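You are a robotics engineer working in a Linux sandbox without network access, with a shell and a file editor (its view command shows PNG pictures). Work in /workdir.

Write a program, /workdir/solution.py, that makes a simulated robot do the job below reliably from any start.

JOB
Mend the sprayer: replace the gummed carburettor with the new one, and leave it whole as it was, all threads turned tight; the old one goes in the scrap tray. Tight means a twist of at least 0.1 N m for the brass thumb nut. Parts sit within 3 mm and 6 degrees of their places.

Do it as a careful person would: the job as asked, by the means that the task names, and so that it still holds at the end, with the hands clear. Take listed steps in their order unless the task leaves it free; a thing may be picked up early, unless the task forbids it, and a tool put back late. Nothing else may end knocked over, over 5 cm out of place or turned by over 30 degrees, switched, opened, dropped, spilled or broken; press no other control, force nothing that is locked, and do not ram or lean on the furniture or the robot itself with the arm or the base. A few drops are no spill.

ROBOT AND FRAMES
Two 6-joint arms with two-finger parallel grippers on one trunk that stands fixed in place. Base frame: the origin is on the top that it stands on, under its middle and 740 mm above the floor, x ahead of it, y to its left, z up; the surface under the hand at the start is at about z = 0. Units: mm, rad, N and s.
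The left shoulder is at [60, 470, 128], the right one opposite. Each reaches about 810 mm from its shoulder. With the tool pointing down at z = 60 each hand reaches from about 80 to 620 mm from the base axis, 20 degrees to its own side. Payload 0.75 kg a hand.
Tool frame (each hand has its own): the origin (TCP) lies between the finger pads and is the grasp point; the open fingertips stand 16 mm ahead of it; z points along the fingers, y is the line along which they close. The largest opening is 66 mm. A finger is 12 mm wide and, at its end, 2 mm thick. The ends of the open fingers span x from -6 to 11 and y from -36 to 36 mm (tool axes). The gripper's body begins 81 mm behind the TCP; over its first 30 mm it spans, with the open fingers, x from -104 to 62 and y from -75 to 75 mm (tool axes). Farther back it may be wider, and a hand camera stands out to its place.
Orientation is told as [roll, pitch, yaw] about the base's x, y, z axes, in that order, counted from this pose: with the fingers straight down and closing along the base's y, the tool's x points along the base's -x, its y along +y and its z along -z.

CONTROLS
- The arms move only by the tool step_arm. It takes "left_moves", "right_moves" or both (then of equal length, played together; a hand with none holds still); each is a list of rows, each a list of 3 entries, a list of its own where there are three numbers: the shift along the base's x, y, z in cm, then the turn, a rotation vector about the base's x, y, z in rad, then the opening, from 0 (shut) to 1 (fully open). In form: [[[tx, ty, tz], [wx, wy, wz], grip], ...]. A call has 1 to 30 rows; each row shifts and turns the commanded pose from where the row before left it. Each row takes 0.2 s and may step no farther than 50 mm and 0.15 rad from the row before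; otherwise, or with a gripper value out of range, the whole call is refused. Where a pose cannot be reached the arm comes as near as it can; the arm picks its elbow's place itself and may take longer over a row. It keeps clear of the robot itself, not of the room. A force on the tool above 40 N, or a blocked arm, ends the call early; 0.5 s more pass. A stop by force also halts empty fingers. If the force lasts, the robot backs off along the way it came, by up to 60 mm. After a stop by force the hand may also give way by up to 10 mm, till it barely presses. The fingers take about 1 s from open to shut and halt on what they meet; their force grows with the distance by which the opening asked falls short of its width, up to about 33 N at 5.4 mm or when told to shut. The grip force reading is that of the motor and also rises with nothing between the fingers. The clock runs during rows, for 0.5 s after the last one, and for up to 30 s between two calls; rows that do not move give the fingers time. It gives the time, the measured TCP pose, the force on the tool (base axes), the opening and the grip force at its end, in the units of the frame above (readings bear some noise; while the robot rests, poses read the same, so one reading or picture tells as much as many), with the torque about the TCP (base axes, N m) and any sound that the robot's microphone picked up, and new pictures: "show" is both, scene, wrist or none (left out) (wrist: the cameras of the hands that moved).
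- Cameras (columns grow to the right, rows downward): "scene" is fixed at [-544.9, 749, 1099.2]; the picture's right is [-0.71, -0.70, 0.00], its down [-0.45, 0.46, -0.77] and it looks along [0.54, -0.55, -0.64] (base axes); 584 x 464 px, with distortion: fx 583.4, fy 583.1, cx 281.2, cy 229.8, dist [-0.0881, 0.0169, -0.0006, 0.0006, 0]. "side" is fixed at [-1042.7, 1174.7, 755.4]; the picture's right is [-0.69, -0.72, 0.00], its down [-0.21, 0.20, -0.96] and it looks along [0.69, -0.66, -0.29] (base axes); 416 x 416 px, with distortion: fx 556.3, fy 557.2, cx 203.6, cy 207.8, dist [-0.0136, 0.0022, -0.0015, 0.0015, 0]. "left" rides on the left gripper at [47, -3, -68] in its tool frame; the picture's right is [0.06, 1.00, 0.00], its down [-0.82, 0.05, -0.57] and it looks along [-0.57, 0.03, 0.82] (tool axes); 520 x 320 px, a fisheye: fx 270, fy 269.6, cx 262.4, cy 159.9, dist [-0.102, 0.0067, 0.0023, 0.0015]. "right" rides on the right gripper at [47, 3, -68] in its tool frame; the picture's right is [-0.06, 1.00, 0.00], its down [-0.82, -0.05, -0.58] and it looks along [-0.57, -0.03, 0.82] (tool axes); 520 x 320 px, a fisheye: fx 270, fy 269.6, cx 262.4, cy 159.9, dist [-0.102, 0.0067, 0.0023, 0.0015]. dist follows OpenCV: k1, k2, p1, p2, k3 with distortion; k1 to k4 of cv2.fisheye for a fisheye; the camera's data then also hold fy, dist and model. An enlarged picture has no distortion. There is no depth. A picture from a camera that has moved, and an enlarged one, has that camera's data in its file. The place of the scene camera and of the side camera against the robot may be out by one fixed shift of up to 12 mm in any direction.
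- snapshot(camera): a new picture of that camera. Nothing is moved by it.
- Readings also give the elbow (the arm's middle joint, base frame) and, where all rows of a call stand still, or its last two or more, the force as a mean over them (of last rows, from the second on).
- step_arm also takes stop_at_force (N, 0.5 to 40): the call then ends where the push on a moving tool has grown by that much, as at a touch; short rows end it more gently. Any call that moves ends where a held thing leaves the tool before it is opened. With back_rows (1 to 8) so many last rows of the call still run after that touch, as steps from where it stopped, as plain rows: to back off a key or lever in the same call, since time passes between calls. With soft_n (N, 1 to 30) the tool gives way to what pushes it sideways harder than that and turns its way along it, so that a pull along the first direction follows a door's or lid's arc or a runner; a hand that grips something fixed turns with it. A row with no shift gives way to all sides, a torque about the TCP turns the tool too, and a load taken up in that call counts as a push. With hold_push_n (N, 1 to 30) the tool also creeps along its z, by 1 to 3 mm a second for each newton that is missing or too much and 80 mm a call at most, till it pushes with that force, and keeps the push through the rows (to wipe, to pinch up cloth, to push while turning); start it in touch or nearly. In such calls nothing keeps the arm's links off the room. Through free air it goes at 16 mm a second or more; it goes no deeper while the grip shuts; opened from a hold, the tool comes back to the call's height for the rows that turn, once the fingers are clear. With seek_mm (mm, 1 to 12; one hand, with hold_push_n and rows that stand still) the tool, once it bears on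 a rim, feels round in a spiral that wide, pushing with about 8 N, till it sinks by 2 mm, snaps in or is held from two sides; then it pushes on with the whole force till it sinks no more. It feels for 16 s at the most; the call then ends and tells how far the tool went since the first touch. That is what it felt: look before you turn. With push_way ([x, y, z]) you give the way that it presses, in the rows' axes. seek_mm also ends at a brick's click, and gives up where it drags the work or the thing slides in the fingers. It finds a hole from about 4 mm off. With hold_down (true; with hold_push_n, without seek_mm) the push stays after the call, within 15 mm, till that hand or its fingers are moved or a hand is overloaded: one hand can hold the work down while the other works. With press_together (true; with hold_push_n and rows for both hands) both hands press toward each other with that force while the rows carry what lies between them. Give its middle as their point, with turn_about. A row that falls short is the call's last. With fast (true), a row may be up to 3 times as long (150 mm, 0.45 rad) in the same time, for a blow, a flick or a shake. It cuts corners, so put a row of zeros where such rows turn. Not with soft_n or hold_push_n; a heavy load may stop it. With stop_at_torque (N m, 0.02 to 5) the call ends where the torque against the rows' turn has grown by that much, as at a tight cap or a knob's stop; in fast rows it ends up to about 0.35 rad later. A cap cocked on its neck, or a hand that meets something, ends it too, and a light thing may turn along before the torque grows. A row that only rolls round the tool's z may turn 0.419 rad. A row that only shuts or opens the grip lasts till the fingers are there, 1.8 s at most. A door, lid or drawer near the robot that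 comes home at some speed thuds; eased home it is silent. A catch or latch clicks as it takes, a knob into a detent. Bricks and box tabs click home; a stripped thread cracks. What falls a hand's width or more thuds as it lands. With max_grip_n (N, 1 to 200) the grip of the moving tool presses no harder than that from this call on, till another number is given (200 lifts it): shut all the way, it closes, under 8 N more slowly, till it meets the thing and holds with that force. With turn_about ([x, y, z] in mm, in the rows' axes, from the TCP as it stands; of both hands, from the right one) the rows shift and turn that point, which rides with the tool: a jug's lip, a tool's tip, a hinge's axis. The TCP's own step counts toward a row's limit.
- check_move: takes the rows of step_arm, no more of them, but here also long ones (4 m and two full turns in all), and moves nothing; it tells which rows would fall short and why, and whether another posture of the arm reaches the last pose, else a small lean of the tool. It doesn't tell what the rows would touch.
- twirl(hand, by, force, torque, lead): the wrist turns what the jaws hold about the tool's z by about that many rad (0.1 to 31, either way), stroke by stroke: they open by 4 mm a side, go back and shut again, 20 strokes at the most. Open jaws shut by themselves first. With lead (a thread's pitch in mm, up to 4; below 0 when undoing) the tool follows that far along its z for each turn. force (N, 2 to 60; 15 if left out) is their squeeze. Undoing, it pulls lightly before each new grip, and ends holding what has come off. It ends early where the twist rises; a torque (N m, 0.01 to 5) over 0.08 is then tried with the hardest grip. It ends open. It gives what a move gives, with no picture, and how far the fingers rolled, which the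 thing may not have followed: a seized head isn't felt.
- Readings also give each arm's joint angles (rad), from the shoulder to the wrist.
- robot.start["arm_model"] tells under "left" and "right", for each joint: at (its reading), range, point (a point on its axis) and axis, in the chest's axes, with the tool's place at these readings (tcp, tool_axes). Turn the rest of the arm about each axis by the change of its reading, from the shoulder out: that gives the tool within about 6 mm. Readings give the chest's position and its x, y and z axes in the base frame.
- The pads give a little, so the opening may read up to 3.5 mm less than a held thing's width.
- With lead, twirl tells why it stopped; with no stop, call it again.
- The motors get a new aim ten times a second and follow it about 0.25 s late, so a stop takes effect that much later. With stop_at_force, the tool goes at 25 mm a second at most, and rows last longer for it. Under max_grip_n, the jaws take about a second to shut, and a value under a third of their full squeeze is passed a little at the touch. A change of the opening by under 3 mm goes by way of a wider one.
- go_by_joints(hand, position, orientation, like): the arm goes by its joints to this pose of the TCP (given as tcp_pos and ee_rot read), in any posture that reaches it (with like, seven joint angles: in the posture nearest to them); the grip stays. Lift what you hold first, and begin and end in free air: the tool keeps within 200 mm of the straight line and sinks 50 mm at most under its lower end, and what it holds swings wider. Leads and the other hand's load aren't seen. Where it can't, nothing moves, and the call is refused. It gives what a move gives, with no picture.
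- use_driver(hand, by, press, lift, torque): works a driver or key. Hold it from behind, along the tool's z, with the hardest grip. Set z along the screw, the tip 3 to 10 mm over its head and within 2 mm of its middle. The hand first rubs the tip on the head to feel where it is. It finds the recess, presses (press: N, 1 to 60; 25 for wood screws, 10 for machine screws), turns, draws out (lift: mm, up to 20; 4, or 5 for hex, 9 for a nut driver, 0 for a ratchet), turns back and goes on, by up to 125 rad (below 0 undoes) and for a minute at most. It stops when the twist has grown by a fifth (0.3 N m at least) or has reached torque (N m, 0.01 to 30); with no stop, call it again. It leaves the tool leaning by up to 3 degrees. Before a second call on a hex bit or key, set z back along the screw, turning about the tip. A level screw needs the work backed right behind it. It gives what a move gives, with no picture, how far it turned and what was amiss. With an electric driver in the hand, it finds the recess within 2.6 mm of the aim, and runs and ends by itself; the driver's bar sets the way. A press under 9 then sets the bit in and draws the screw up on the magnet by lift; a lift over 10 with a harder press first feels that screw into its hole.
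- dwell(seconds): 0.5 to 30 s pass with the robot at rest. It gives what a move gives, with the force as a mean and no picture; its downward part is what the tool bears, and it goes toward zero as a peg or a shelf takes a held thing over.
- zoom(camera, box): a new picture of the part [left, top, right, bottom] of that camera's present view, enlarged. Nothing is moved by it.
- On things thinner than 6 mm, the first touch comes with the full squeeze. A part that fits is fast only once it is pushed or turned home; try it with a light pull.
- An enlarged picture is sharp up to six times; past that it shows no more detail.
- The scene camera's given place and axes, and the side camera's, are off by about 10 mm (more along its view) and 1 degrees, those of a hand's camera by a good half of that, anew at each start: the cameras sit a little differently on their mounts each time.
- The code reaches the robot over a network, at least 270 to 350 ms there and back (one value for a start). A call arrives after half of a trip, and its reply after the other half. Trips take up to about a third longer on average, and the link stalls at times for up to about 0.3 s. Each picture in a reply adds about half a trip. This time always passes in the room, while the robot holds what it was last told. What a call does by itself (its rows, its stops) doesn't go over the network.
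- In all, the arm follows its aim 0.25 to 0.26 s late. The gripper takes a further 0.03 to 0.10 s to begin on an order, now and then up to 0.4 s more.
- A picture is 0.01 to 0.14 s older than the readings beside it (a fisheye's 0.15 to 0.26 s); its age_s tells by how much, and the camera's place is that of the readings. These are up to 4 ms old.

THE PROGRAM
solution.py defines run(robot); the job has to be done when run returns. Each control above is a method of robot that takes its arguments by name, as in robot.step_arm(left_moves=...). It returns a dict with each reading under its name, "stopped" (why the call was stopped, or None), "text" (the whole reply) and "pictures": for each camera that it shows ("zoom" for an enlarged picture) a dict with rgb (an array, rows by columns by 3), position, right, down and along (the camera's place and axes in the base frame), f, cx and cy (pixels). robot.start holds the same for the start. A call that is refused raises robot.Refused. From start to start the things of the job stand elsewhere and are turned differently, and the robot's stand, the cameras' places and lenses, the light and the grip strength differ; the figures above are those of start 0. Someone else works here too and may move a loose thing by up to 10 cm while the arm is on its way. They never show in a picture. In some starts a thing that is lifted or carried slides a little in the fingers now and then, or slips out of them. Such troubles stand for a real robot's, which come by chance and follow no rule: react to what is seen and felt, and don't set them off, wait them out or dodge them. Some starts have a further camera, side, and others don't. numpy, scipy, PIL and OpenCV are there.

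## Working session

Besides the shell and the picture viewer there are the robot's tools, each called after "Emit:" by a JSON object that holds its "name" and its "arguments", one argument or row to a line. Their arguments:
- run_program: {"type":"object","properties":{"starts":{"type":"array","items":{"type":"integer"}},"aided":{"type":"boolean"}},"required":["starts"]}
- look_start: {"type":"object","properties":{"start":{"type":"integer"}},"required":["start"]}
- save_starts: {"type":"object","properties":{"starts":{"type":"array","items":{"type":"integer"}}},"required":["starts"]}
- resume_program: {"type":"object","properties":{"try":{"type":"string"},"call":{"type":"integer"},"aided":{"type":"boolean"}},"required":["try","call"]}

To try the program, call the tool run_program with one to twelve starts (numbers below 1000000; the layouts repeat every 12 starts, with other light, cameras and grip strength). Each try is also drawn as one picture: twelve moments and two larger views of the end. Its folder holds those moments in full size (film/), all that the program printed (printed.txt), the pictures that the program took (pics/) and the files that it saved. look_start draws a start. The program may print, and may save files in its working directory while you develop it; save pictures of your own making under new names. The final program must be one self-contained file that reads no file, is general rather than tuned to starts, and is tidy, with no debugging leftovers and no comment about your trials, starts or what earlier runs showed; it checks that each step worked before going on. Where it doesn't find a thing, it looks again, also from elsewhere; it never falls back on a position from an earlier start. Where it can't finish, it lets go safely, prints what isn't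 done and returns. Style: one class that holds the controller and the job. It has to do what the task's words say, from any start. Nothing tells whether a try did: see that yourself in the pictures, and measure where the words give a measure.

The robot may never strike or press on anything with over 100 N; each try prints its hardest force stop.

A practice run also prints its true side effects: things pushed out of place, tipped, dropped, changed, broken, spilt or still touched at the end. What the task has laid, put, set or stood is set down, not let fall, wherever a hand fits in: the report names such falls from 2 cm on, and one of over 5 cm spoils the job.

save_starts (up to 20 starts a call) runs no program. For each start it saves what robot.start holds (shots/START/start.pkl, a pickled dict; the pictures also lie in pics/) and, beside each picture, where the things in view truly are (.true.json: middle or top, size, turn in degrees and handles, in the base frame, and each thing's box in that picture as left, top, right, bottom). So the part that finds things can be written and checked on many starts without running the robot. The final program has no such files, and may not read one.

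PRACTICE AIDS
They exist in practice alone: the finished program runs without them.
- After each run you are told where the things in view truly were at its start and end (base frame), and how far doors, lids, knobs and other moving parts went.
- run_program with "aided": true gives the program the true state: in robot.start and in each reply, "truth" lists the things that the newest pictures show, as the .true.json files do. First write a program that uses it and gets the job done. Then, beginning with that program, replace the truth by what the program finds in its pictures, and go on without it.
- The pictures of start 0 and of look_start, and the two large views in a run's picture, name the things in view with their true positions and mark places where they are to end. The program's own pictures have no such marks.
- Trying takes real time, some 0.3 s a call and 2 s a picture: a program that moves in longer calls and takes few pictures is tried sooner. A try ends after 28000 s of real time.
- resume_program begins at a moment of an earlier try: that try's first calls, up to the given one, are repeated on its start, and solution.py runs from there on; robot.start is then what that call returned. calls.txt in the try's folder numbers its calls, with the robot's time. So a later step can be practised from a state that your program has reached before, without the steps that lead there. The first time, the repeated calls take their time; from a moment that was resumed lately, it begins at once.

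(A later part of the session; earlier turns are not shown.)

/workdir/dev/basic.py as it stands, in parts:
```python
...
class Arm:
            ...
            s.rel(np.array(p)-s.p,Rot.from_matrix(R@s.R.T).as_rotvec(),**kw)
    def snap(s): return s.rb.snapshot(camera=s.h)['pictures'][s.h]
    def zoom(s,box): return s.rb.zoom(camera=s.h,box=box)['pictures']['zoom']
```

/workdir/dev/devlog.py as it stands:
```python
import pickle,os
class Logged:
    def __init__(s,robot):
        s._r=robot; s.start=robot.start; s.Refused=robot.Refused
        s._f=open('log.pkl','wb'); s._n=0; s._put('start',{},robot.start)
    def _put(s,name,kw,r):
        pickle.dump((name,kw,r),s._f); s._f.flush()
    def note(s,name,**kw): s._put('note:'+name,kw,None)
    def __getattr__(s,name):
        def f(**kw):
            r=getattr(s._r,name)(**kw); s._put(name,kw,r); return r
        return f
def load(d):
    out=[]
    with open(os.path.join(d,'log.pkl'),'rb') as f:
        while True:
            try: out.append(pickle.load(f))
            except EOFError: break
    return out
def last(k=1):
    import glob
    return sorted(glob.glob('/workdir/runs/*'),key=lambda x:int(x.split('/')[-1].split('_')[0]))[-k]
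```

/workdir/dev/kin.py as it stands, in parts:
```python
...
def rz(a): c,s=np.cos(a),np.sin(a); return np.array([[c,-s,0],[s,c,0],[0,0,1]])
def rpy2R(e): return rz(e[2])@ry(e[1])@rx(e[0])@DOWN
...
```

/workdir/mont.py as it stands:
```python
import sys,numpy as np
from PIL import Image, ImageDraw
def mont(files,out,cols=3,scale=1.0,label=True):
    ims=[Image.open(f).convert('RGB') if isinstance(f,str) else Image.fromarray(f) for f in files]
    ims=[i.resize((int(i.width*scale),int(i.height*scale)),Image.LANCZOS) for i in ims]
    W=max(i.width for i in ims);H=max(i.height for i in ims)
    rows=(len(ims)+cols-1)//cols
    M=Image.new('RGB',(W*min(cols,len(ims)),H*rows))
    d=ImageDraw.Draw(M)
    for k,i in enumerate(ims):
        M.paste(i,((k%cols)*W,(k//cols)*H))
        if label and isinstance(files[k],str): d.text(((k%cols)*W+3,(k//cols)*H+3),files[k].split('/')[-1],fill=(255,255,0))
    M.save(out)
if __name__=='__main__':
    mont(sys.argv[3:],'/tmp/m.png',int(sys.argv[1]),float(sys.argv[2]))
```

```bash
cd /workdir && python3 -c "
import sys;sys.path.insert(0,'dev')
from kin import *
from devlog import *
np.set_printoptions(precision=1,suppress=True,linewidth=200)
L=load(last()); h='left';on=False
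for i,(n,kw,r) in enumerate(L):
    if n.startswith('note'): print(n); on=n!='note:views'
    if on and n=='step_arm' and kw['left_moves'][0][0][2]<0:
        print(i,len(kw['left_moves']),r[h+'_tcp_pos'],r[h+'_ee_rot'],r[h+'_force'])
"; d=$(ls -d runs/* | tail -1); ls $d/pics/*.png | xargs -n1 basename | tr '\n' ' '
```

```text
note:rep
21 4 [135.1, 54.0, 259.8] [0.004, 0.004, -0.002] [3.3, -15.8, 6.3]
24 4 [135.1, 54.2, 260.2] [0.002, 0.004, -0.002] [2.3, -14.9, 7.1]
27 4 [135.0, 54.7, 260.4] [0.004, 0.004, 0.0] [2.4, -15.8, 6.9]
29 4 [135.2, 54.5, 261.2] [0.002, 0.004, -0.002] [2.2, -14.8, 7.4]
31 10 [134.8, 55.1, 260.4] [0.003, 0.004, -0.002] [3.1, -16.0, 5.6]
34 10 [134.7, 55.3, 261.3] [0.002, 0.004, -0.002] [3.0, -14.6, 6.5]
37 10 [134.7, 55.1, 261.2] [0.001, 0.004, -0.001] [2.1, -14.0, 6.9]
39 10 [134.8, 55.1, 261.9] [0.0, 0.003, -0.002] [2.6, -14.2, 6.7]
41 20 [134.6, 55.4, 263.2] [-0.002, 0.003, -0.002] [2.9, -14.0, 7.3]
44 20 [134.7, 55.1, 264.6] [-0.003, 0.003, -0.001] [1.8, -12.4, 5.9]
47 20 [134.5, 54.9, 263.2] [-0.002, 0.003, -0.002] [2.4, -12.6, 5.8]
49 20 [134.5, 54.7, 263.9] [-0.004, 0.004, -0.002] [1.9, -11.2, 6.3]
note:shift
52 10 [134.5, 55.2, 262.4] [0.0, 0.004, -0.002] [3.1, -14.4, 6.0]
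55 10 [135.0, 55.5, 261.6] [0.0, 0.003, -0.002] [2.4, -14.2, 7.4]
58 10 [135.0, 55.7, 264.4] [-0.001, 0.003, -0.002] [2.6, -13.0, 5.7]
61 10 [135.2, 56.0, 262.6] [0.0, 0.004, -0.002] [1.5, -14.4, 6.9]
64 10 [135.4, 56.1, 264.0] [-0.002, 0.003, -0.002] [2.5, -14.3, 6.4]
67 10 [135.6, 56.5, 263.7] [0.0, 0.003, -0.002] [2.9, -13.6, 6.6]
70 10 [135.5, 56.6, 262.4] [0.0, 0.003, -0.001] [3.0, -14.2, 7.1]
73 10 [135.6, 56.6, 265.2] [-0.004, 0.004, -0.001] [2.3, -13.0, 6.6]
note:views
000_left.png 000_right.png 000_scene.png 000_side.png 001_left.png 003_left.png 005_left.png 008_left.png 010_left.png 012_left.png 016_left.png 017_zoom.png 020_zoom.png 024_zoom.png 028_zoom.png 037_zoom.png 040_zoom.png 050_zoom.png 054_zoom.png 063_zoom.png 067_zoom.png 071_zoom.png 074_zoom.png 078_zoom.png 082_zoom.png 086_zoom.png 089_zoom.png 093_left.png 096_left.png 100_left.png 103_left.png 107_left.png 110_right.png 114_right.png 117_right.png 118_zoom.png 
```

```bash
cd /workdir && d=runs/005_start0/pics; python3 mont.py 3 1.15 $d/001_left.png $d/005_left.png $d/010_left.png $d/017_zoom.png $d/020_zoom.png $d/093_left.png $d/096_left.png $d/100_left.png $d/107_left.png $d/110_right.png $d/117_right.png $d/118_zoom.png; ls -l --time-style=full-iso $d/*.png | awk '{print $7,$9}' | sed 's/runs.*\///' | cut -c1-8,19- | tr '\n' ';'
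```

```text
00:00:00 000_left.png;00:00:00 000_right.png;00:00:00 000_scene.png;00:00:00 000_side.png;00:00:00 001_left.png;00:00:00 003_left.png;00:00:00 005_left.png;00:00:00 008_left.png;00:00:00 010_left.png;00:00:00 012_left.png;00:00:00 016_left.png;00:00:00 017_zoom.png;00:00:00 020_zoom.png;00:00:00 024_zoom.png;00:00:00 028_zoom.png;00:00:00 037_zoom.png;00:00:00 040_zoom.png;00:00:00 050_zoom.png;00:00:00 054_zoom.png;00:00:00 063_zoom.png;00:00:00 067_zoom.png;00:00:00 071_zoom.png;00:00:00 074_zoom.png;00:00:00 078_zoom.png;00:00:00 082_zoom.png;00:00:00 086_zoom.png;00:00:00 089_zoom.png;00:00:00 093_left.png;00:00:00 096_left.png;00:00:00 100_left.png;00:00:00 103_left.png;00:00:00 107_left.png;00:00:00 110_right.png;00:00:00 114_right.png;00:00:00 117_right.png;00:00:00 118_zoom.png;
```

View /tmp/m.png

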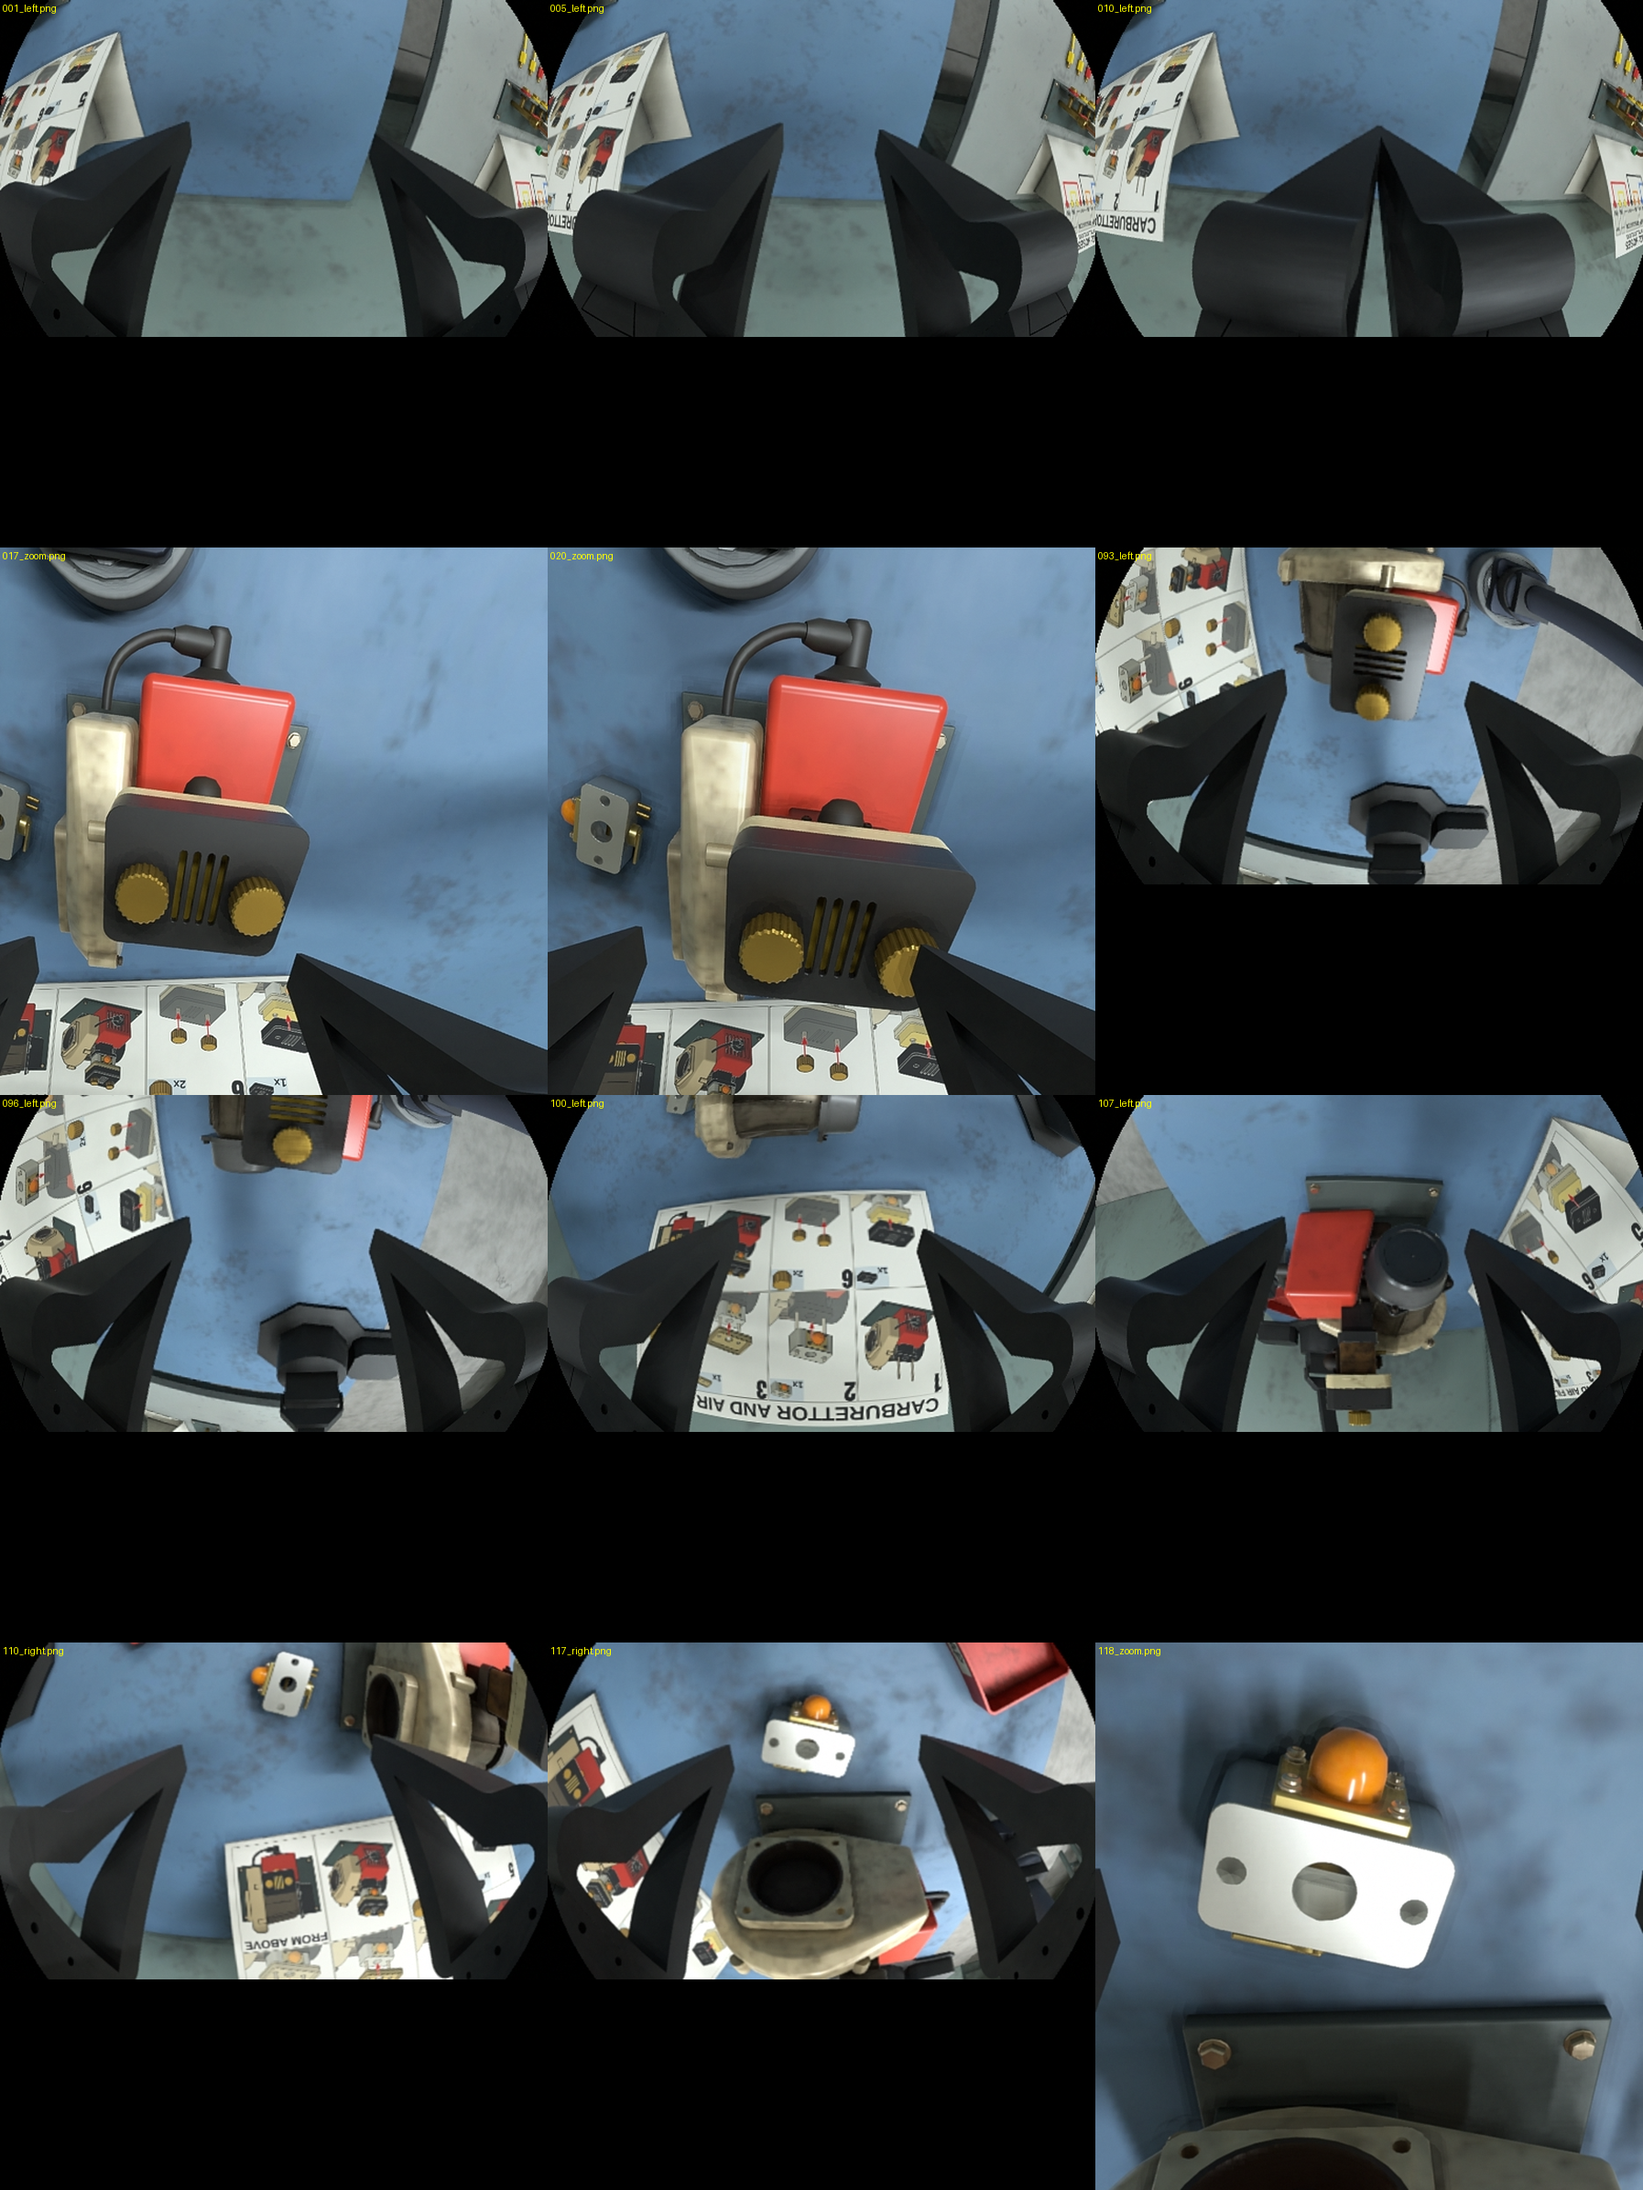

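```bash
cd /workdir && cat runs/005_start0/pics/020_zoom.json; echo; cat runs/005_start0/pics/016_left.json; echo; cat runs/005_start0/pics/017_zoom.json; echo; cat runs/005_start0/pics/118_zoom.json
cat > dev/vis.py <<'EOF'
import numpy as np, cv2
from scipy.spatial.transform import Rotation as Rot
from scipy.ndimage import map_coordinates
from kin import *
def pose(p=(0,0,0),R=None):
    T=np.eye(4);T[:3,3]=p
    if R is not None:T[:3,:3]=R
    return T
def inv(T): return pose(-T[:3,:3].T@T[:3,3],T[:3,:3].T)
def app(T,P): return np.asarray(P,float)@T[:3,:3].T+T[:3,3]
def twist(x): return pose(x[:3],Rot.from_rotvec(x[3:]).as_matrix())
def untwist(T): return np.r_[T[:3,3],Rot.from_matrix(T[:3,:3]).as_rotvec()]
class View:
    def __init__(s,pic):
        s.rgb=pic['rgb'];s.f=np.array([pic['f'],pic.get('fy',pic['f'])]);s.c=np.array([pic['cx'],pic['cy']])
        s.dist=pic.get('dist');s.fish=pic.get('model')=='fisheye'
        R=np.array([pic['right'],pic['down'],pic['along']]).T
        s.T=pose(pic['position'],Rot.from_matrix(R).as_matrix())
    def project(s,P):
        P=np.asarray(P,float)
        if s.fish:
            r=np.hypot(P[...,0],P[...,1])+1e-9;t=np.arctan2(r,P[...,2]);k=s.dist;t2=t*t
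            xy=P[...,:2]*(t*(1+t2*(k[0]+t2*(k[1]+t2*(k[2]+t2*k[3]))))/r)[...,None]
        else:
            xy=P[...,:2]/np.maximum(P[...,2:],1e-3)
            if s.dist is not None:
                k=s.dist;x,y=xy[...,0],xy[...,1];r2=np.minimum(x*x+y*y,1.5);g=1+r2*(k[0]+r2*(k[1]+r2*k[4]))
                xy=np.stack([x*g+2*k[2]*x*y+k[3]*(r2+2*x*x),y*g+k[2]*(r2+2*y*y)+2*k[3]*x*y],-1)
        return xy*s.f+s.c
    def ray(s,uv):
        xy=(np.asarray(uv,float)-s.c)/s.f
        if s.fish:
            d=np.linalg.norm(xy,axis=-1)+1e-9;t=d.copy();k=s.dist
            for _ in range(12):t2=t*t;t=d/(1+t2*(k[0]+t2*(k[1]+t2*(k[2]+t2*k[3]))))
            return np.concatenate([xy*(np.sin(t)/d)[...,None],np.cos(t)[...,None]],-1)
        r=np.concatenate([xy,np.ones_like(xy[...,:1])],-1)
        if s.dist is not None:
            for _ in range(8):r[...,:2]+=xy-(s.project(r)-s.c)/s.f
        return r/np.linalg.norm(r,axis=-1,keepdims=True)
def rrect(a,b,r,c=(0,0),step=2.):
    P=[]
    for k,(sx,sy) in enumerate([(1,1),(-1,1),(-1,-1),(1,-1)]):
        for t in np.linspace(0,np.pi/2,7)+k*np.pi/2: P.append([sx*(a/2-r)+r*np.cos(t),sy*(b/2-r)+r*np.sin(t)])
    return np.array(P)+c
def circ(r,c=(0,0),n=24):
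    t=np.arange(n)*2*np.pi/n;return np.c_[np.cos(t),np.sin(t)]*r+c
class Prism:
    def __init__(s,poly,z0,z1,top=True,bottom=True,side=True,marks=(),step=2.):
        s.poly=poly;s.z0=z0;s.z1=z1;s.flags=(top,bottom,side);s.marks=marks;s.step=step
        e=np.roll(poly,-1,0)-poly;n=np.c_[e[:,1],-e[:,0]];s.n=n/np.linalg.norm(n,axis=1,keepdims=True)
        s.N=np.r_[np.c_[s.n,np.zeros(len(n))],[[0,0,1],[0,0,-1]]];s.d=np.r_[(s.n*poly).sum(1),z1,-z0]
    @staticmethod
    def along(poly,z,step):
        e=np.roll(poly,-1,0)-poly;l=np.linalg.norm(e,axis=1);c=np.r_[0,np.cumsum(l)]
        n=max(int(c[-1]/step),12);t=(np.arange(n)+.5)*c[-1]/n;i=np.searchsorted(c,t)-1
        T=e[i]/l[i,None];P=poly[i]+T*(t-c[i])[:,None]
        return np.c_[P,np.full(n,z)],np.c_[T,np.zeros(n)]
    def edges(s,eye):
        out=[]
        if s.flags[0]:out.append(s.along(s.poly,s.z1,s.step))
        if s.flags[1]:out.append(s.along(s.poly,s.z0,s.step))
        for m in s.marks:out.append(s.along(m,s.z1,s.step*.7))
        if s.flags[2]:
            f=((eye[:2]-s.poly)*s.n).sum(1)>0
            z=np.arange(s.z0+s.step/2,s.z1,s.step)
            for i in np.nonzero(f!=np.roll(f,1))[0]:out.append((np.c_[np.tile(s.poly[i],(len(z),1)),z],np.tile([0,0,1.],(len(z),1))))
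        if not out:return np.zeros((0,3)),np.zeros((0,3))
        return np.concatenate([o[0] for o in out]),np.concatenate([o[1] for o in out])
    def hides(s,eye,P,grow=-.05):
        D=P-eye;a=D@s.N.T;b=(s.d+grow-s.N@eye)[None]
        with np.errstate(divide='ignore',invalid='ignore'):t=b/a
        lo=np.where(a<0,t,0).max(1);hi=np.where(a>0,t,9).min(1)
        return (lo<hi)&(lo<1-.3/np.linalg.norm(D,axis=1))&(hi>0)
def visible(view,T,model):
    eye=inv(T)[:3,3];E=[m.edges(eye) for m in model]
    P=np.concatenate([e[0] for e in E]);D=np.concatenate([e[1] for e in E]);I=np.concatenate([np.full(len(e[0]),i) for i,e in enumerate(E)])
    ok=np.ones(len(P),bool)
    for m in model:ok&=~m.hides(eye,P)
    uv=view.project(app(T,P));H,W=view.rgb.shape[:2]
    ok&=(uv[:,0]>3)&(uv[:,1]>3)&(uv[:,0]<W-4)&(uv[:,1]<H-4)
    return P[ok],D[ok],I[ok]
def normals(view,T,P,D):
    uv=view.project(app(T,P));t=view.project(app(T,P+D*.2))-uv;t/=np.linalg.norm(t,axis=1,keepdims=True)+1e-12
    return uv,np.c_[t[:,1],-t[:,0]]
def grads(view):
    if not hasattr(view,'g'):
        im=cv2.GaussianBlur(np.sqrt(view.rgb.astype(np.float32)+8)*16,(0,0),.8)
        view.g=np.dstack([cv2.Sobel(im,cv2.CV_32F,1,0)/8,cv2.Sobel(im,cv2.CV_32F,0,1)/8])
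    return view.g
def strength(view,uv,n):
    g=grads(view);sh=uv.shape[:-1];m=uv.reshape(-1,sh[-1],2).astype(np.float32)
    gx=cv2.remap(g[...,:3].copy(),m[...,0],m[...,1],cv2.INTER_CUBIC).reshape(*sh,3);gy=cv2.remap(g[...,3:].copy(),m[...,0],m[...,1],cv2.INTER_CUBIC).reshape(*sh,3)
    a=np.linalg.norm(gx*n[...,:1]+gy*n[...,1:],axis=-1);b=np.linalg.norm(gx*n[...,1:]-gy*n[...,:1],axis=-1)
    return np.maximum(a-.5*b,0)
def shift_search(view,T,model,R,step=2):
    P,D,_=visible(view,T,model);best=None
    for yaw in (-.1,-.05,0,.05,.1):
      for sc in (.92,1,1.08):
        T1=T@twist([0,0,0,0,0,yaw]);c=app(T1,P.mean(0));T1=pose(c*(sc-1))@T1;c=c*sc
        uv,n=normals(view,T1,P[::2],D[::2]);s=np.arange(-R,R+1,step);S=np.stack(np.meshgrid(s,s),-1).reshape(-1,2)
        sc_=np.tanh(strength(view,uv[None]+S[:,None],n[None])/6).mean(1);k=sc_.argmax()
        if best is None or sc_[k]>best[0]:
            c2=view.ray(view.project(c)+S[k])*np.linalg.norm(c);best=(sc_[k],pose(c2-c)@T1)
    return best[1]
def fit(view,T,model,ranges=(8,5,3,2,2),sig=(10,10,10,.1,.1,.1),mask=None):
    T0=T.copy()
    for R in ranges:
        P,D,I=visible(view,T,model);uv,n=normals(view,T,P,D)
        if mask is not None:
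            k=~mask[uv[:,1].astype(int),uv[:,0].astype(int)];P,D,I,uv,n=P[k],D[k],I[k],uv[k],n[k]
        s=np.arange(-R-.5,R+.51,.5);S=strength(view,uv[:,None]+s[None,:,None]*n[:,None],n[:,None])
        pk=(S[:,1:-1]>=S[:,:-2])&(S[:,1:-1]>S[:,2:]);sc=np.where(pk,np.tanh(S[:,1:-1]/8)*np.exp(-.5*(s[1:-1]/R)**2),0)
        k=sc.argmax(1)+1;i=np.arange(len(k));a,b,c=S[i,k-1],S[i,k],S[i,k+1]
        off=s[k]+.25*(a-c)/np.minimum(a-2*b+c,-1e-6);w0=np.where(sc.max(1)>0,np.tanh(np.maximum(b-1.5,0)/5),0);off=np.where(w0>0,off,0)
        q=uv+off[:,None]*n
        for it in range(4):
            res=lambda T:((view.project(app(T,P))-q)*n).sum(1)
            r=res(T);J=np.array([(res(T@twist(e*1e-4))-r)/1e-4 for e in np.eye(6)]).T
            w=w0/(1+(r/(.25*R))**2)**2;Wp=np.diag(1/np.array(sig)**2);x0=untwist(inv(T0)@T)
            A=J.T@(J*w[:,None])+Wp;T=T@twist(-np.linalg.solve(A,J.T@(w*r)+Wp@x0))
    r=res(T);good=(w0>.2)&(abs(r)<1)
    return T,dict(score=good.mean(),rms=np.sqrt((r[good]**2).mean()),n=len(r),cov=np.linalg.inv(A),uv=uv,good=good,r=r,I=I,P=P,q=q)
def draw(view,T,model,sc=2,info=None):
    im=cv2.resize(view.rgb,None,fx=sc,fy=sc,interpolation=cv2.INTER_CUBIC)
    P,D,I=visible(view,T,model);uv=view.project(app(T,P))
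    g=np.ones(len(uv),bool)
    if info:uv=view.project(app(T,info['P']));g=info['good']
    for p,k in zip((uv+.5)*sc-.5,g):cv2.circle(im,(int(round(p[0])),int(round(p[1]))),1,(0,255,0) if k else (255,0,255),-1)
    return im
EOF
cat > dev/t1.py <<'EOF'
import sys;sys.path.insert(0,'/workdir/dev');sys.path.insert(0,'/workdir')
from vis import *
from devlog import *
from mont import mont
np.set_printoptions(precision=2,suppress=True,linewidth=200)
L=load('/workdir/runs/005_start0')
model=[Prism(rrect(76,56,8),184,204),Prism(rrect(76,56,8),172,184,top=False),Prism(circ(9.7,(22,0)),204,219,bottom=False),Prism(circ(9.7,(-22,0)),204,219,bottom=False)]
E=pose([145,60,0],rz(-np.pi/2));ims=[];r0=None
for i,(n,kw,r) in enumerate(L):
    if n=='step_arm':r0=r
    if n=='zoom' and kw['camera']=='left':
        v=View(r['pictures']['zoom']);Tt=pose(r0['left_tcp_pos'],rpy2R(r0['left_ee_rot']))
        T=inv(v.T)@E;Z=pose([0,0,204])
        mz=[Prism(m.poly,m.z0-204,m.z1-204,*m.flags) for m in model]
        T=shift_search(v,T@Z,mz,60,3);T,info=fit(v,T,mz)
        W=v.T@T
        print(i,Tt[:3,3],'obj',W[:3,3],np.degrees(Rot.from_matrix(W[:3,:3]@E[:3,:3].T).as_rotvec()),'%.2f %.2f'%(info['score'],info['rms']), untwist(inv(Tt)@v.T)[:3])
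        if len(ims)<2:ims.append(draw(v,T,mz,2,info)[400:,:800])
mont(ims,'/tmp/m.png',2)
EOF
time python3 dev/t1.py
```

```text
{"position": [89.0, 49.8, 327.2], "right": [-0.0596, 0.9983, -0.001], "down": [0.8176, 0.0494, 0.5737], "along": [0.5726, 0.0332, -0.8192], "f": 383.2, "cx": 212.7, "cy": 426.4, "age_s": 0.164}
{"position": [96.7, 56.2, 356.5], "right": [-0.0582, 0.9983, 0.0088], "down": [0.8134, 0.0423, 0.5802], "along": [0.5788, 0.0409, -0.8144], "f": 270.0, "cx": 262.4, "cy": 159.9, "fy": 269.6, "dist": [-0.102, 0.0067, 0.0023, 0.0015], "model": "fisheye", "age_s": 0.179}
{"position": [96.7, 56.2, 356.6], "right": [-0.0582, 0.9983, 0.0084], "down": [0.8134, 0.0425, 0.5802], "along": [0.5789, 0.0407, -0.8144], "f": 360.6, "cx": 148.5, "cy": 431.9, "age_s": 0.158}
{"position": [174.5, -178.2, 190.3], "right": [-0.9979, 0.0641, -0.0047], "down": [0.0495, 0.8133, 0.5797], "along": [0.0409, 0.5783, -0.8148], "f": 714.2, "cx": 259.4, "cy": 394.4, "age_s": 0.21}15 [143.3  59.6 288.4] obj [147.66  77.15 205.16] [ 1.61  4.21 -2.89] 0.92 0.37 [ 46.25  -2.88 -68.46]
18 [135.6  52.8 258.7] obj [150.01  75.45 204.56] [ 2.06  4.17 -2.4 ] 0.84 0.39 [ 46.73  -3.23 -68.4 ]
22 [135.1  54.  259.8] obj [149.93  75.6  204.92] [ 2.05  4.16 -2.46] 0.84 0.39 [ 46.57  -2.82 -68.63]
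25 [135.1  54.2 260.2] obj [149.9   75.57 204.99] [ 2.02  4.15 -2.46] 0.84 0.40 [ 46.57  -3.06 -68.72]
32 [134.8  55.1 260.4] obj [149.69  75.48 204.62] [ 2.12  4.17 -2.42] 0.84 0.41 [ 46.66  -2.99 -67.72]
35 [134.7  55.3 261.3] obj [149.57  75.7  204.59] [ 1.96  4.14 -2.48] 0.84 0.40 [ 46.67  -2.96 -68.42]
42 [134.6  55.4 263.2] obj [149.43  75.6  204.5 ] [ 1.87  4.12 -2.51] 0.84 0.39 [ 46.7   -3.23 -68.35]
45 [134.7  55.1 264.6] obj [149.47  75.71 204.49] [ 2.01  4.11 -2.5 ] 0.84 0.39 [ 46.8   -2.85 -68.25]
53 [134.5  55.2 262.4] obj [149.47  75.7  204.63] [ 1.89  4.13 -2.54] 0.84 0.39 [ 46.67  -2.79 -68.51]
56 [135.   55.5 261.6] obj [149.79  75.82 207.73] [-1.62 -2.16 -3.31] 0.48 0.40 [ 46.4   -2.89 -68.26]
59 [135.   55.7 264.4] obj [149.48  75.79 204.5 ] [ 2.09  4.14 -2.48] 0.84 0.40 [ 46.4   -2.86 -68.56]
62 [135.2  56.  262.6] obj [149.62  75.8  204.81] [ 1.75  4.14 -2.54] 0.84 0.39 [ 46.57  -2.89 -68.41]
65 [135.4  56.1 264. ] obj [149.39  75.94 204.43] [ 1.98  4.15 -2.51] 0.82 0.39 [ 46.6   -2.83 -68.35]
68 [135.6  56.5 263.7] obj [149.41  75.97 204.47] [ 2.06  4.16 -2.47] 0.83 0.40 [ 46.6   -2.69 -68.36]
71 [135.5  56.6 262.4] obj [149.48  75.77 204.58] [ 1.95  4.13 -2.5 ] 0.82 0.39 [ 46.5   -2.85 -68.46]
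74 [135.6  56.6 265.2] obj [149.42  75.33 207.29] [-0.89 -1.9  -3.18] 0.51 0.42 [ 46.57  -3.12 -68.6 ]
real	0m19.689s
user	0m20.139s
sys	0m2.614s
```

View /tmp/m.png

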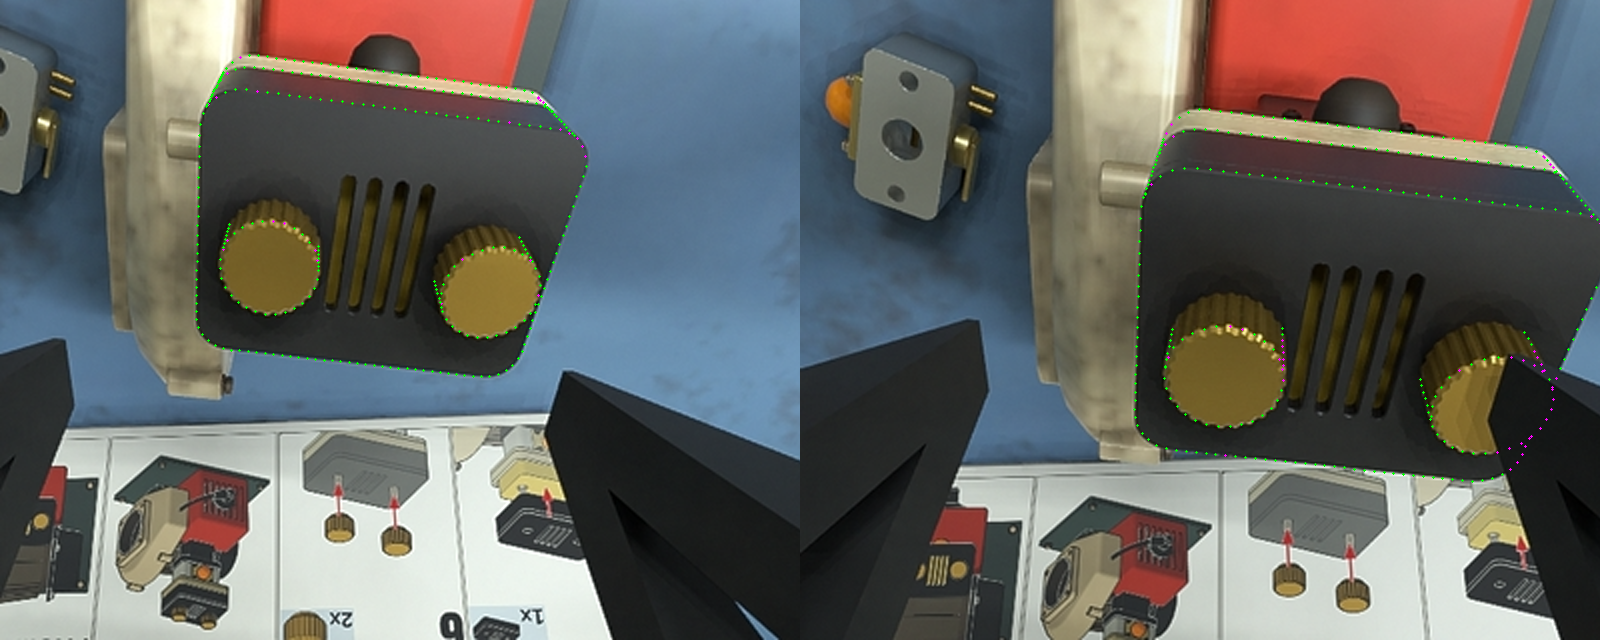

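```bash
cd /workdir && cat > dev/t2.py <<'EOF'
import sys;sys.path.insert(0,'/workdir/dev');sys.path.insert(0,'/workdir')
from vis import *
from devlog import *
from mont import mont
np.set_printoptions(precision=2,suppress=True,linewidth=200)
L=load('/workdir/runs/005_start0')
V=[];r0=L[0][2]
for i,(n,kw,r) in enumerate(L[:13]):
    if n=='step_arm':r0=r
    if n=='snapshot': V.append((View(r['pictures']['left']),r0['left_opening'],pose(r0['left_tcp_pos'],rpy2R(r0['left_ee_rot']))));print(r0['left_opening'],r0['left_grip_force'],list(r)[:6])
def grid(im,x0,y0,x1,y1,sc,st=20):
    a=np.clip((im[y0:y1,x0:x1]/255.)**.55*255,0,255).astype(np.uint8)
    a=cv2.resize(a,None,fx=sc,fy=sc,interpolation=cv2.INTER_CUBIC)
    for x in range(x0,x1,st):
        X=int((x-x0+.5)*sc);cv2.line(a,(X,0),(X,8),(255,255,0));cv2.putText(a,str(x),(X,20),0,.4,(255,255,0))
    for y in range(y0,y1,st):
        Y=int((y-y0+.5)*sc);cv2.line(a,(0,Y),(8,Y),(255,255,0));cv2.putText(a,str(y),(10,Y+4),0,.4,(255,255,0))
    for x in range(x0,x1,st):
        for y in range(y0,y1,st): cv2.circle(a,(int((x-x0+.5)*sc),int((y-y0+.5)*sc)),1,(255,0,0),-1)
    return a
if __name__=='__main__':
    mont([grid(V[0][0].rgb,40,100,500,320,3),grid(V[3][0].rgb,40,100,500,320,3)],'/tmp/m.png',1)
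EOF
python3 dev/t2.py
```

```text
66.1 0.0 ['stopped', 'text', 'taken', 'pictures']
50.4 0.1 ['stopped', 'text', 'taken', 'pictures']
33.2 0.0 ['stopped', 'text', 'taken', 'pictures']
17.1 0.0 ['stopped', 'text', 'taken', 'pictures']
0.0 25.9 ['stopped', 'text', 'taken', 'pictures']
66.0 0.1 ['stopped', 'text', 'taken', 'pictures']
```

View /tmp/m.png

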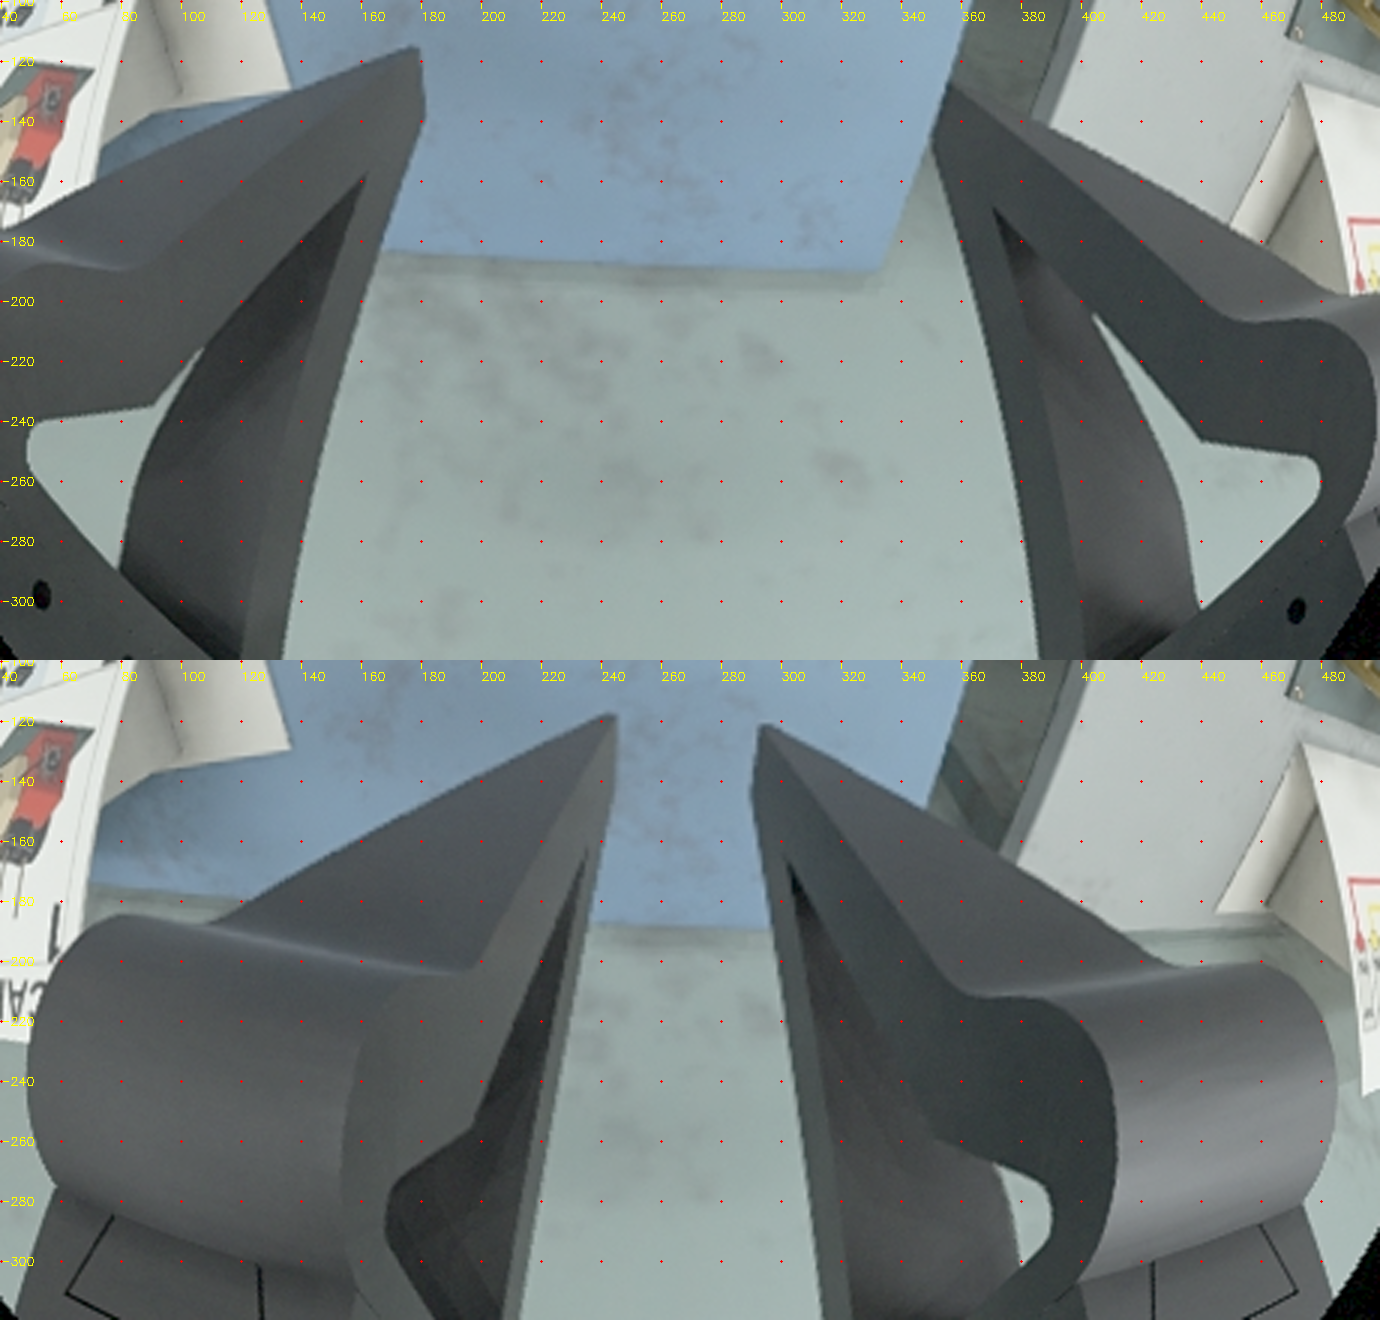

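```bash
cd /workdir && cat > dev/t3.py <<'EOF'
import sys;sys.path.insert(0,'/workdir/dev');sys.path.insert(0,'/workdir')
from t2 import *
from scipy.optimize import least_squares
import pickle
C0=inv(V[0][2])@V[0][0].T
print(untwist(C0),C0[:3,:3])
def tri(u0,u1,sg):
    def f(P): return np.r_[V[0][0].project(app(inv(C0),P+[0,sg*66.1/2,0]))-u0,V[3][0].project(app(inv(C0),P+[0,sg*17.1/2,0]))-u1]
    r=least_squares(f,[0,0,0.]);return r.x,r.fun
print(tri((179.5,115.5),(245,118),-1));print(tri((181.5,139),(245,140),-1));print(tri((356,127),(293,121),1));print(tri((350,148),(290,143),1))
print('apex',tri((162,156),(235,162),-1),tri((370,168),(302,166),1))
print('win',tri((91,235),(196,256),-1),tri((440,246),(350,259),1))
print('A',tri((84,189),(196,203),-1),tri((447,205),(358,210),1))
EOF
python3 dev/t3.py | tail -12
```

```text
0.0 25.9 ['stopped', 'text', 'taken', 'pictures']
66.0 0.1 ['stopped', 'text', 'taken', 'pictures']
[ 46.82  -2.96 -68.69  -0.49  -0.46   1.46] [[ 0.06 -0.82 -0.57]
 [ 1.    0.05  0.03]
 [-0.   -0.58  0.82]]
(array([ 4.04,  1.93, 18.04]), array([-0.  ,  0.34,  0.01, -0.33]))
(array([-5.  ,  2.22, 16.93]), array([ 0.03, -0.78, -0.04,  0.76]))
(array([ 4.18,  1.99, 16.95]), array([ 0.04, -0.37, -0.02,  0.35]))
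(array([-5.79,  2.09, 17.9 ]), array([ 0.04, -0.61, -0.03,  0.58]))
apex (array([-2.22, -0.04, -0.08]), array([-0.06,  1.19,  0.06, -1.13])) (array([-3.14,  4.22,  0.44]), array([-0.02,  0.55,  0.02, -0.51]))
win (array([  5.94,  -4.08, -41.75]), array([-0.25,  0.93,  0.09, -0.81])) (array([  6.33,   7.53, -42.21]), array([ 0.04,  0.18, -0.01, -0.15]))
A (array([ 15.57,  -3.59, -37.45]), array([-0.08,  0.54,  0.04, -0.45])) (array([ 13.86,   8.1 , -36.2 ]), array([ 0.03,  0.39, -0.01, -0.32]))
```

```bash
cd /workdir && cat > dev/t3.py <<'EOF'
import sys;sys.path.insert(0,'/workdir/dev');sys.path.insert(0,'/workdir')
from t2 import *
from scipy.optimize import least_squares
import pickle
C0=inv(V[0][2])@V[0][0].T
C0=pose([-.6,2,1.4]@np.diag([-1,-1,-1]))@C0
def back(u,vi,sg,ax,val):
    v,o,_=V[vi];d=C0[:3,:3]@v.ray(u);t=(val-C0[ax,3])/d[ax];P=C0[:3,3]+t*d;P[1]=sg*P[1]-o/2;return P
# lines: endpoints in finger frame
lines=np.array([[[4,0,16],[-4,0,16]],
 [[-5,0.2,14],back((134,315),0,-1,0,-9)],
 [back((175,116),0,-1,2,14),back((115,185),3,-1,2,-33)],
 [back((88,235),0,-1,0,6),back((55,239),0,-1,0,16)],
 [back((54,262),0,-1,2,-53),back((76,285),0,-1,2,-56)]],float)
print(lines)
def pts(lines,o,n=24):
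    t=np.linspace(0.03,.97,n)[None,:,None];P=(lines[:,:1]*(1-t)+lines[:,1:]*t);D=np.repeat((lines[:,1:]-lines[:,:1]),n,1)
    P=P.reshape(-1,3)+[0,o/2,0];D=D.reshape(-1,3);D=D/np.linalg.norm(D,axis=1,keepdims=True);m=np.array([1,-1,1])
    return np.r_[P,P*m],np.r_[D,D*m]
def meas(v,T,P,D,R):
    uv,n=normals(v,T,P,D);s=np.arange(-R-.5,R+.51,.5);S=strength(v,uv[:,None]+s[None,:,None]*n[:,None],n[:,None])
    k=S[:,1:-1].argmax(1)+1;i=np.arange(len(k));a,b,c=S[i,k-1],S[i,k],S[i,k+1]
    off=s[k]+np.clip(.25*(a-c)/np.minimum(a-2*b+c,-1e-6),-.5,.5)
    return uv+off[:,None]*n,n,(b>10)*1.
x=np.zeros(6);l0=lines.copy()
for R in (7,5,3,2,2):
    M=[meas(v,inv(twist(x)@C0),*pts(lines,o),R) for v,o,_ in V[:4]]
    def f(z):
        l=z[6:].reshape(-1,2,3);T=inv(twist(z[:6])@C0)
        r=[((v.project(app(T,pts(l,o)[0]))-q)*n).sum(1)*w for (v,o,_),(q,n,w) in zip(V,M)]
        d=l0[:,1]-l0[:,0];d/=np.linalg.norm(d,axis=1,keepdims=True)
        return np.r_[np.concatenate(r),z[3:6]/.005,((l-l0)*d[:,None]).sum(2).ravel()*3,(l-l0).ravel()*.05,(l[0]-l0[0]).ravel()*100,(l[1,0,0]+5)*100]
    s=least_squares(f,np.r_[x,lines.ravel()],loss='cauchy',f_scale=.6 if R<4 else 2);x=s.x[:6];lines=s.x[6:].reshape(-1,2,3)
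    print(x[:3],np.degrees(x[3:]),np.median(abs(s.fun[s.fun!=0])))
print(repr(lines.round(2)));print(untwist(twist(x)@C0)[:3])
ims=[]
for v,o,_ in (V[0],V[2]):
    im=cv2.resize(v.rgb,None,fx=3,fy=3,interpolation=cv2.INTER_CUBIC)
    for p in v.project(app(inv(twist(x)@C0),pts(lines,o)[0])):cv2.circle(im,tuple(np.round((p+.5)*3-.5).astype(int)),1,(0,255,0),-1)
    ims.append(im[300:])
mont(ims,'/tmp/m.png',1,.8)
pickle.dump(lines,open('/workdir/dev/fingers.pkl','wb'))
EOF
python3 dev/t3.py | tail -38
```

```text
33.2 0.0 ['stopped', 'text', 'taken', 'pictures']
17.1 0.0 ['stopped', 'text', 'taken', 'pictures']
0.0 25.9 ['stopped', 'text', 'taken', 'pictures']
66.0 0.1 ['stopped', 'text', 'taken', 'pictures']
[[[  4.     0.    16.  ]
  [ -4.     0.    16.  ]]

 [[ -5.     0.2   14.  ]
  [ -9.    -2.21 -53.62]]

 [[  5.85   0.98  14.  ]
  [ 13.04  25.58 -33.  ]]

 [[  6.     7.43 -42.74]
  [ 16.     6.17 -52.35]]

 [[  6.45  13.54 -53.  ]
  [  6.11   5.21 -56.  ]]]
[ 0.52 -0.05 -0.79] [ 0.02 -0.03 -0.51] 0.1360707687230918
[ 0.7  -0.06 -0.83] [ 0.05 -0.04 -0.47] 0.12970035818194464
[ 0.83 -0.06 -0.84] [ 0.04 -0.01 -0.46] 0.12707265387599398
[ 0.86 -0.06 -0.85] [ 0.04 -0.01 -0.46] 0.12596161936504957
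[ 0.85 -0.05 -0.85] [ 0.05 -0.01 -0.44] 0.12508071219125771
array([[[  4.  ,   0.  ,  16.  ],
        [ -4.  ,  -0.  ,  16.  ]],

       [[ -5.  ,   0.07,  14.01],
        [-28.59,   6.6 , -52.77]],

       [[  5.46,   2.45,  14.71],
        [ 15.37,  23.24, -33.87]],

       [[  5.99,   5.77, -42.54],
        [ 15.61,   7.12, -52.88]],

       [[ 21.49,   7.22, -57.29],
        [-14.03,   6.35, -56.74]]])
[ 48.25  -5.32 -70.93]
```

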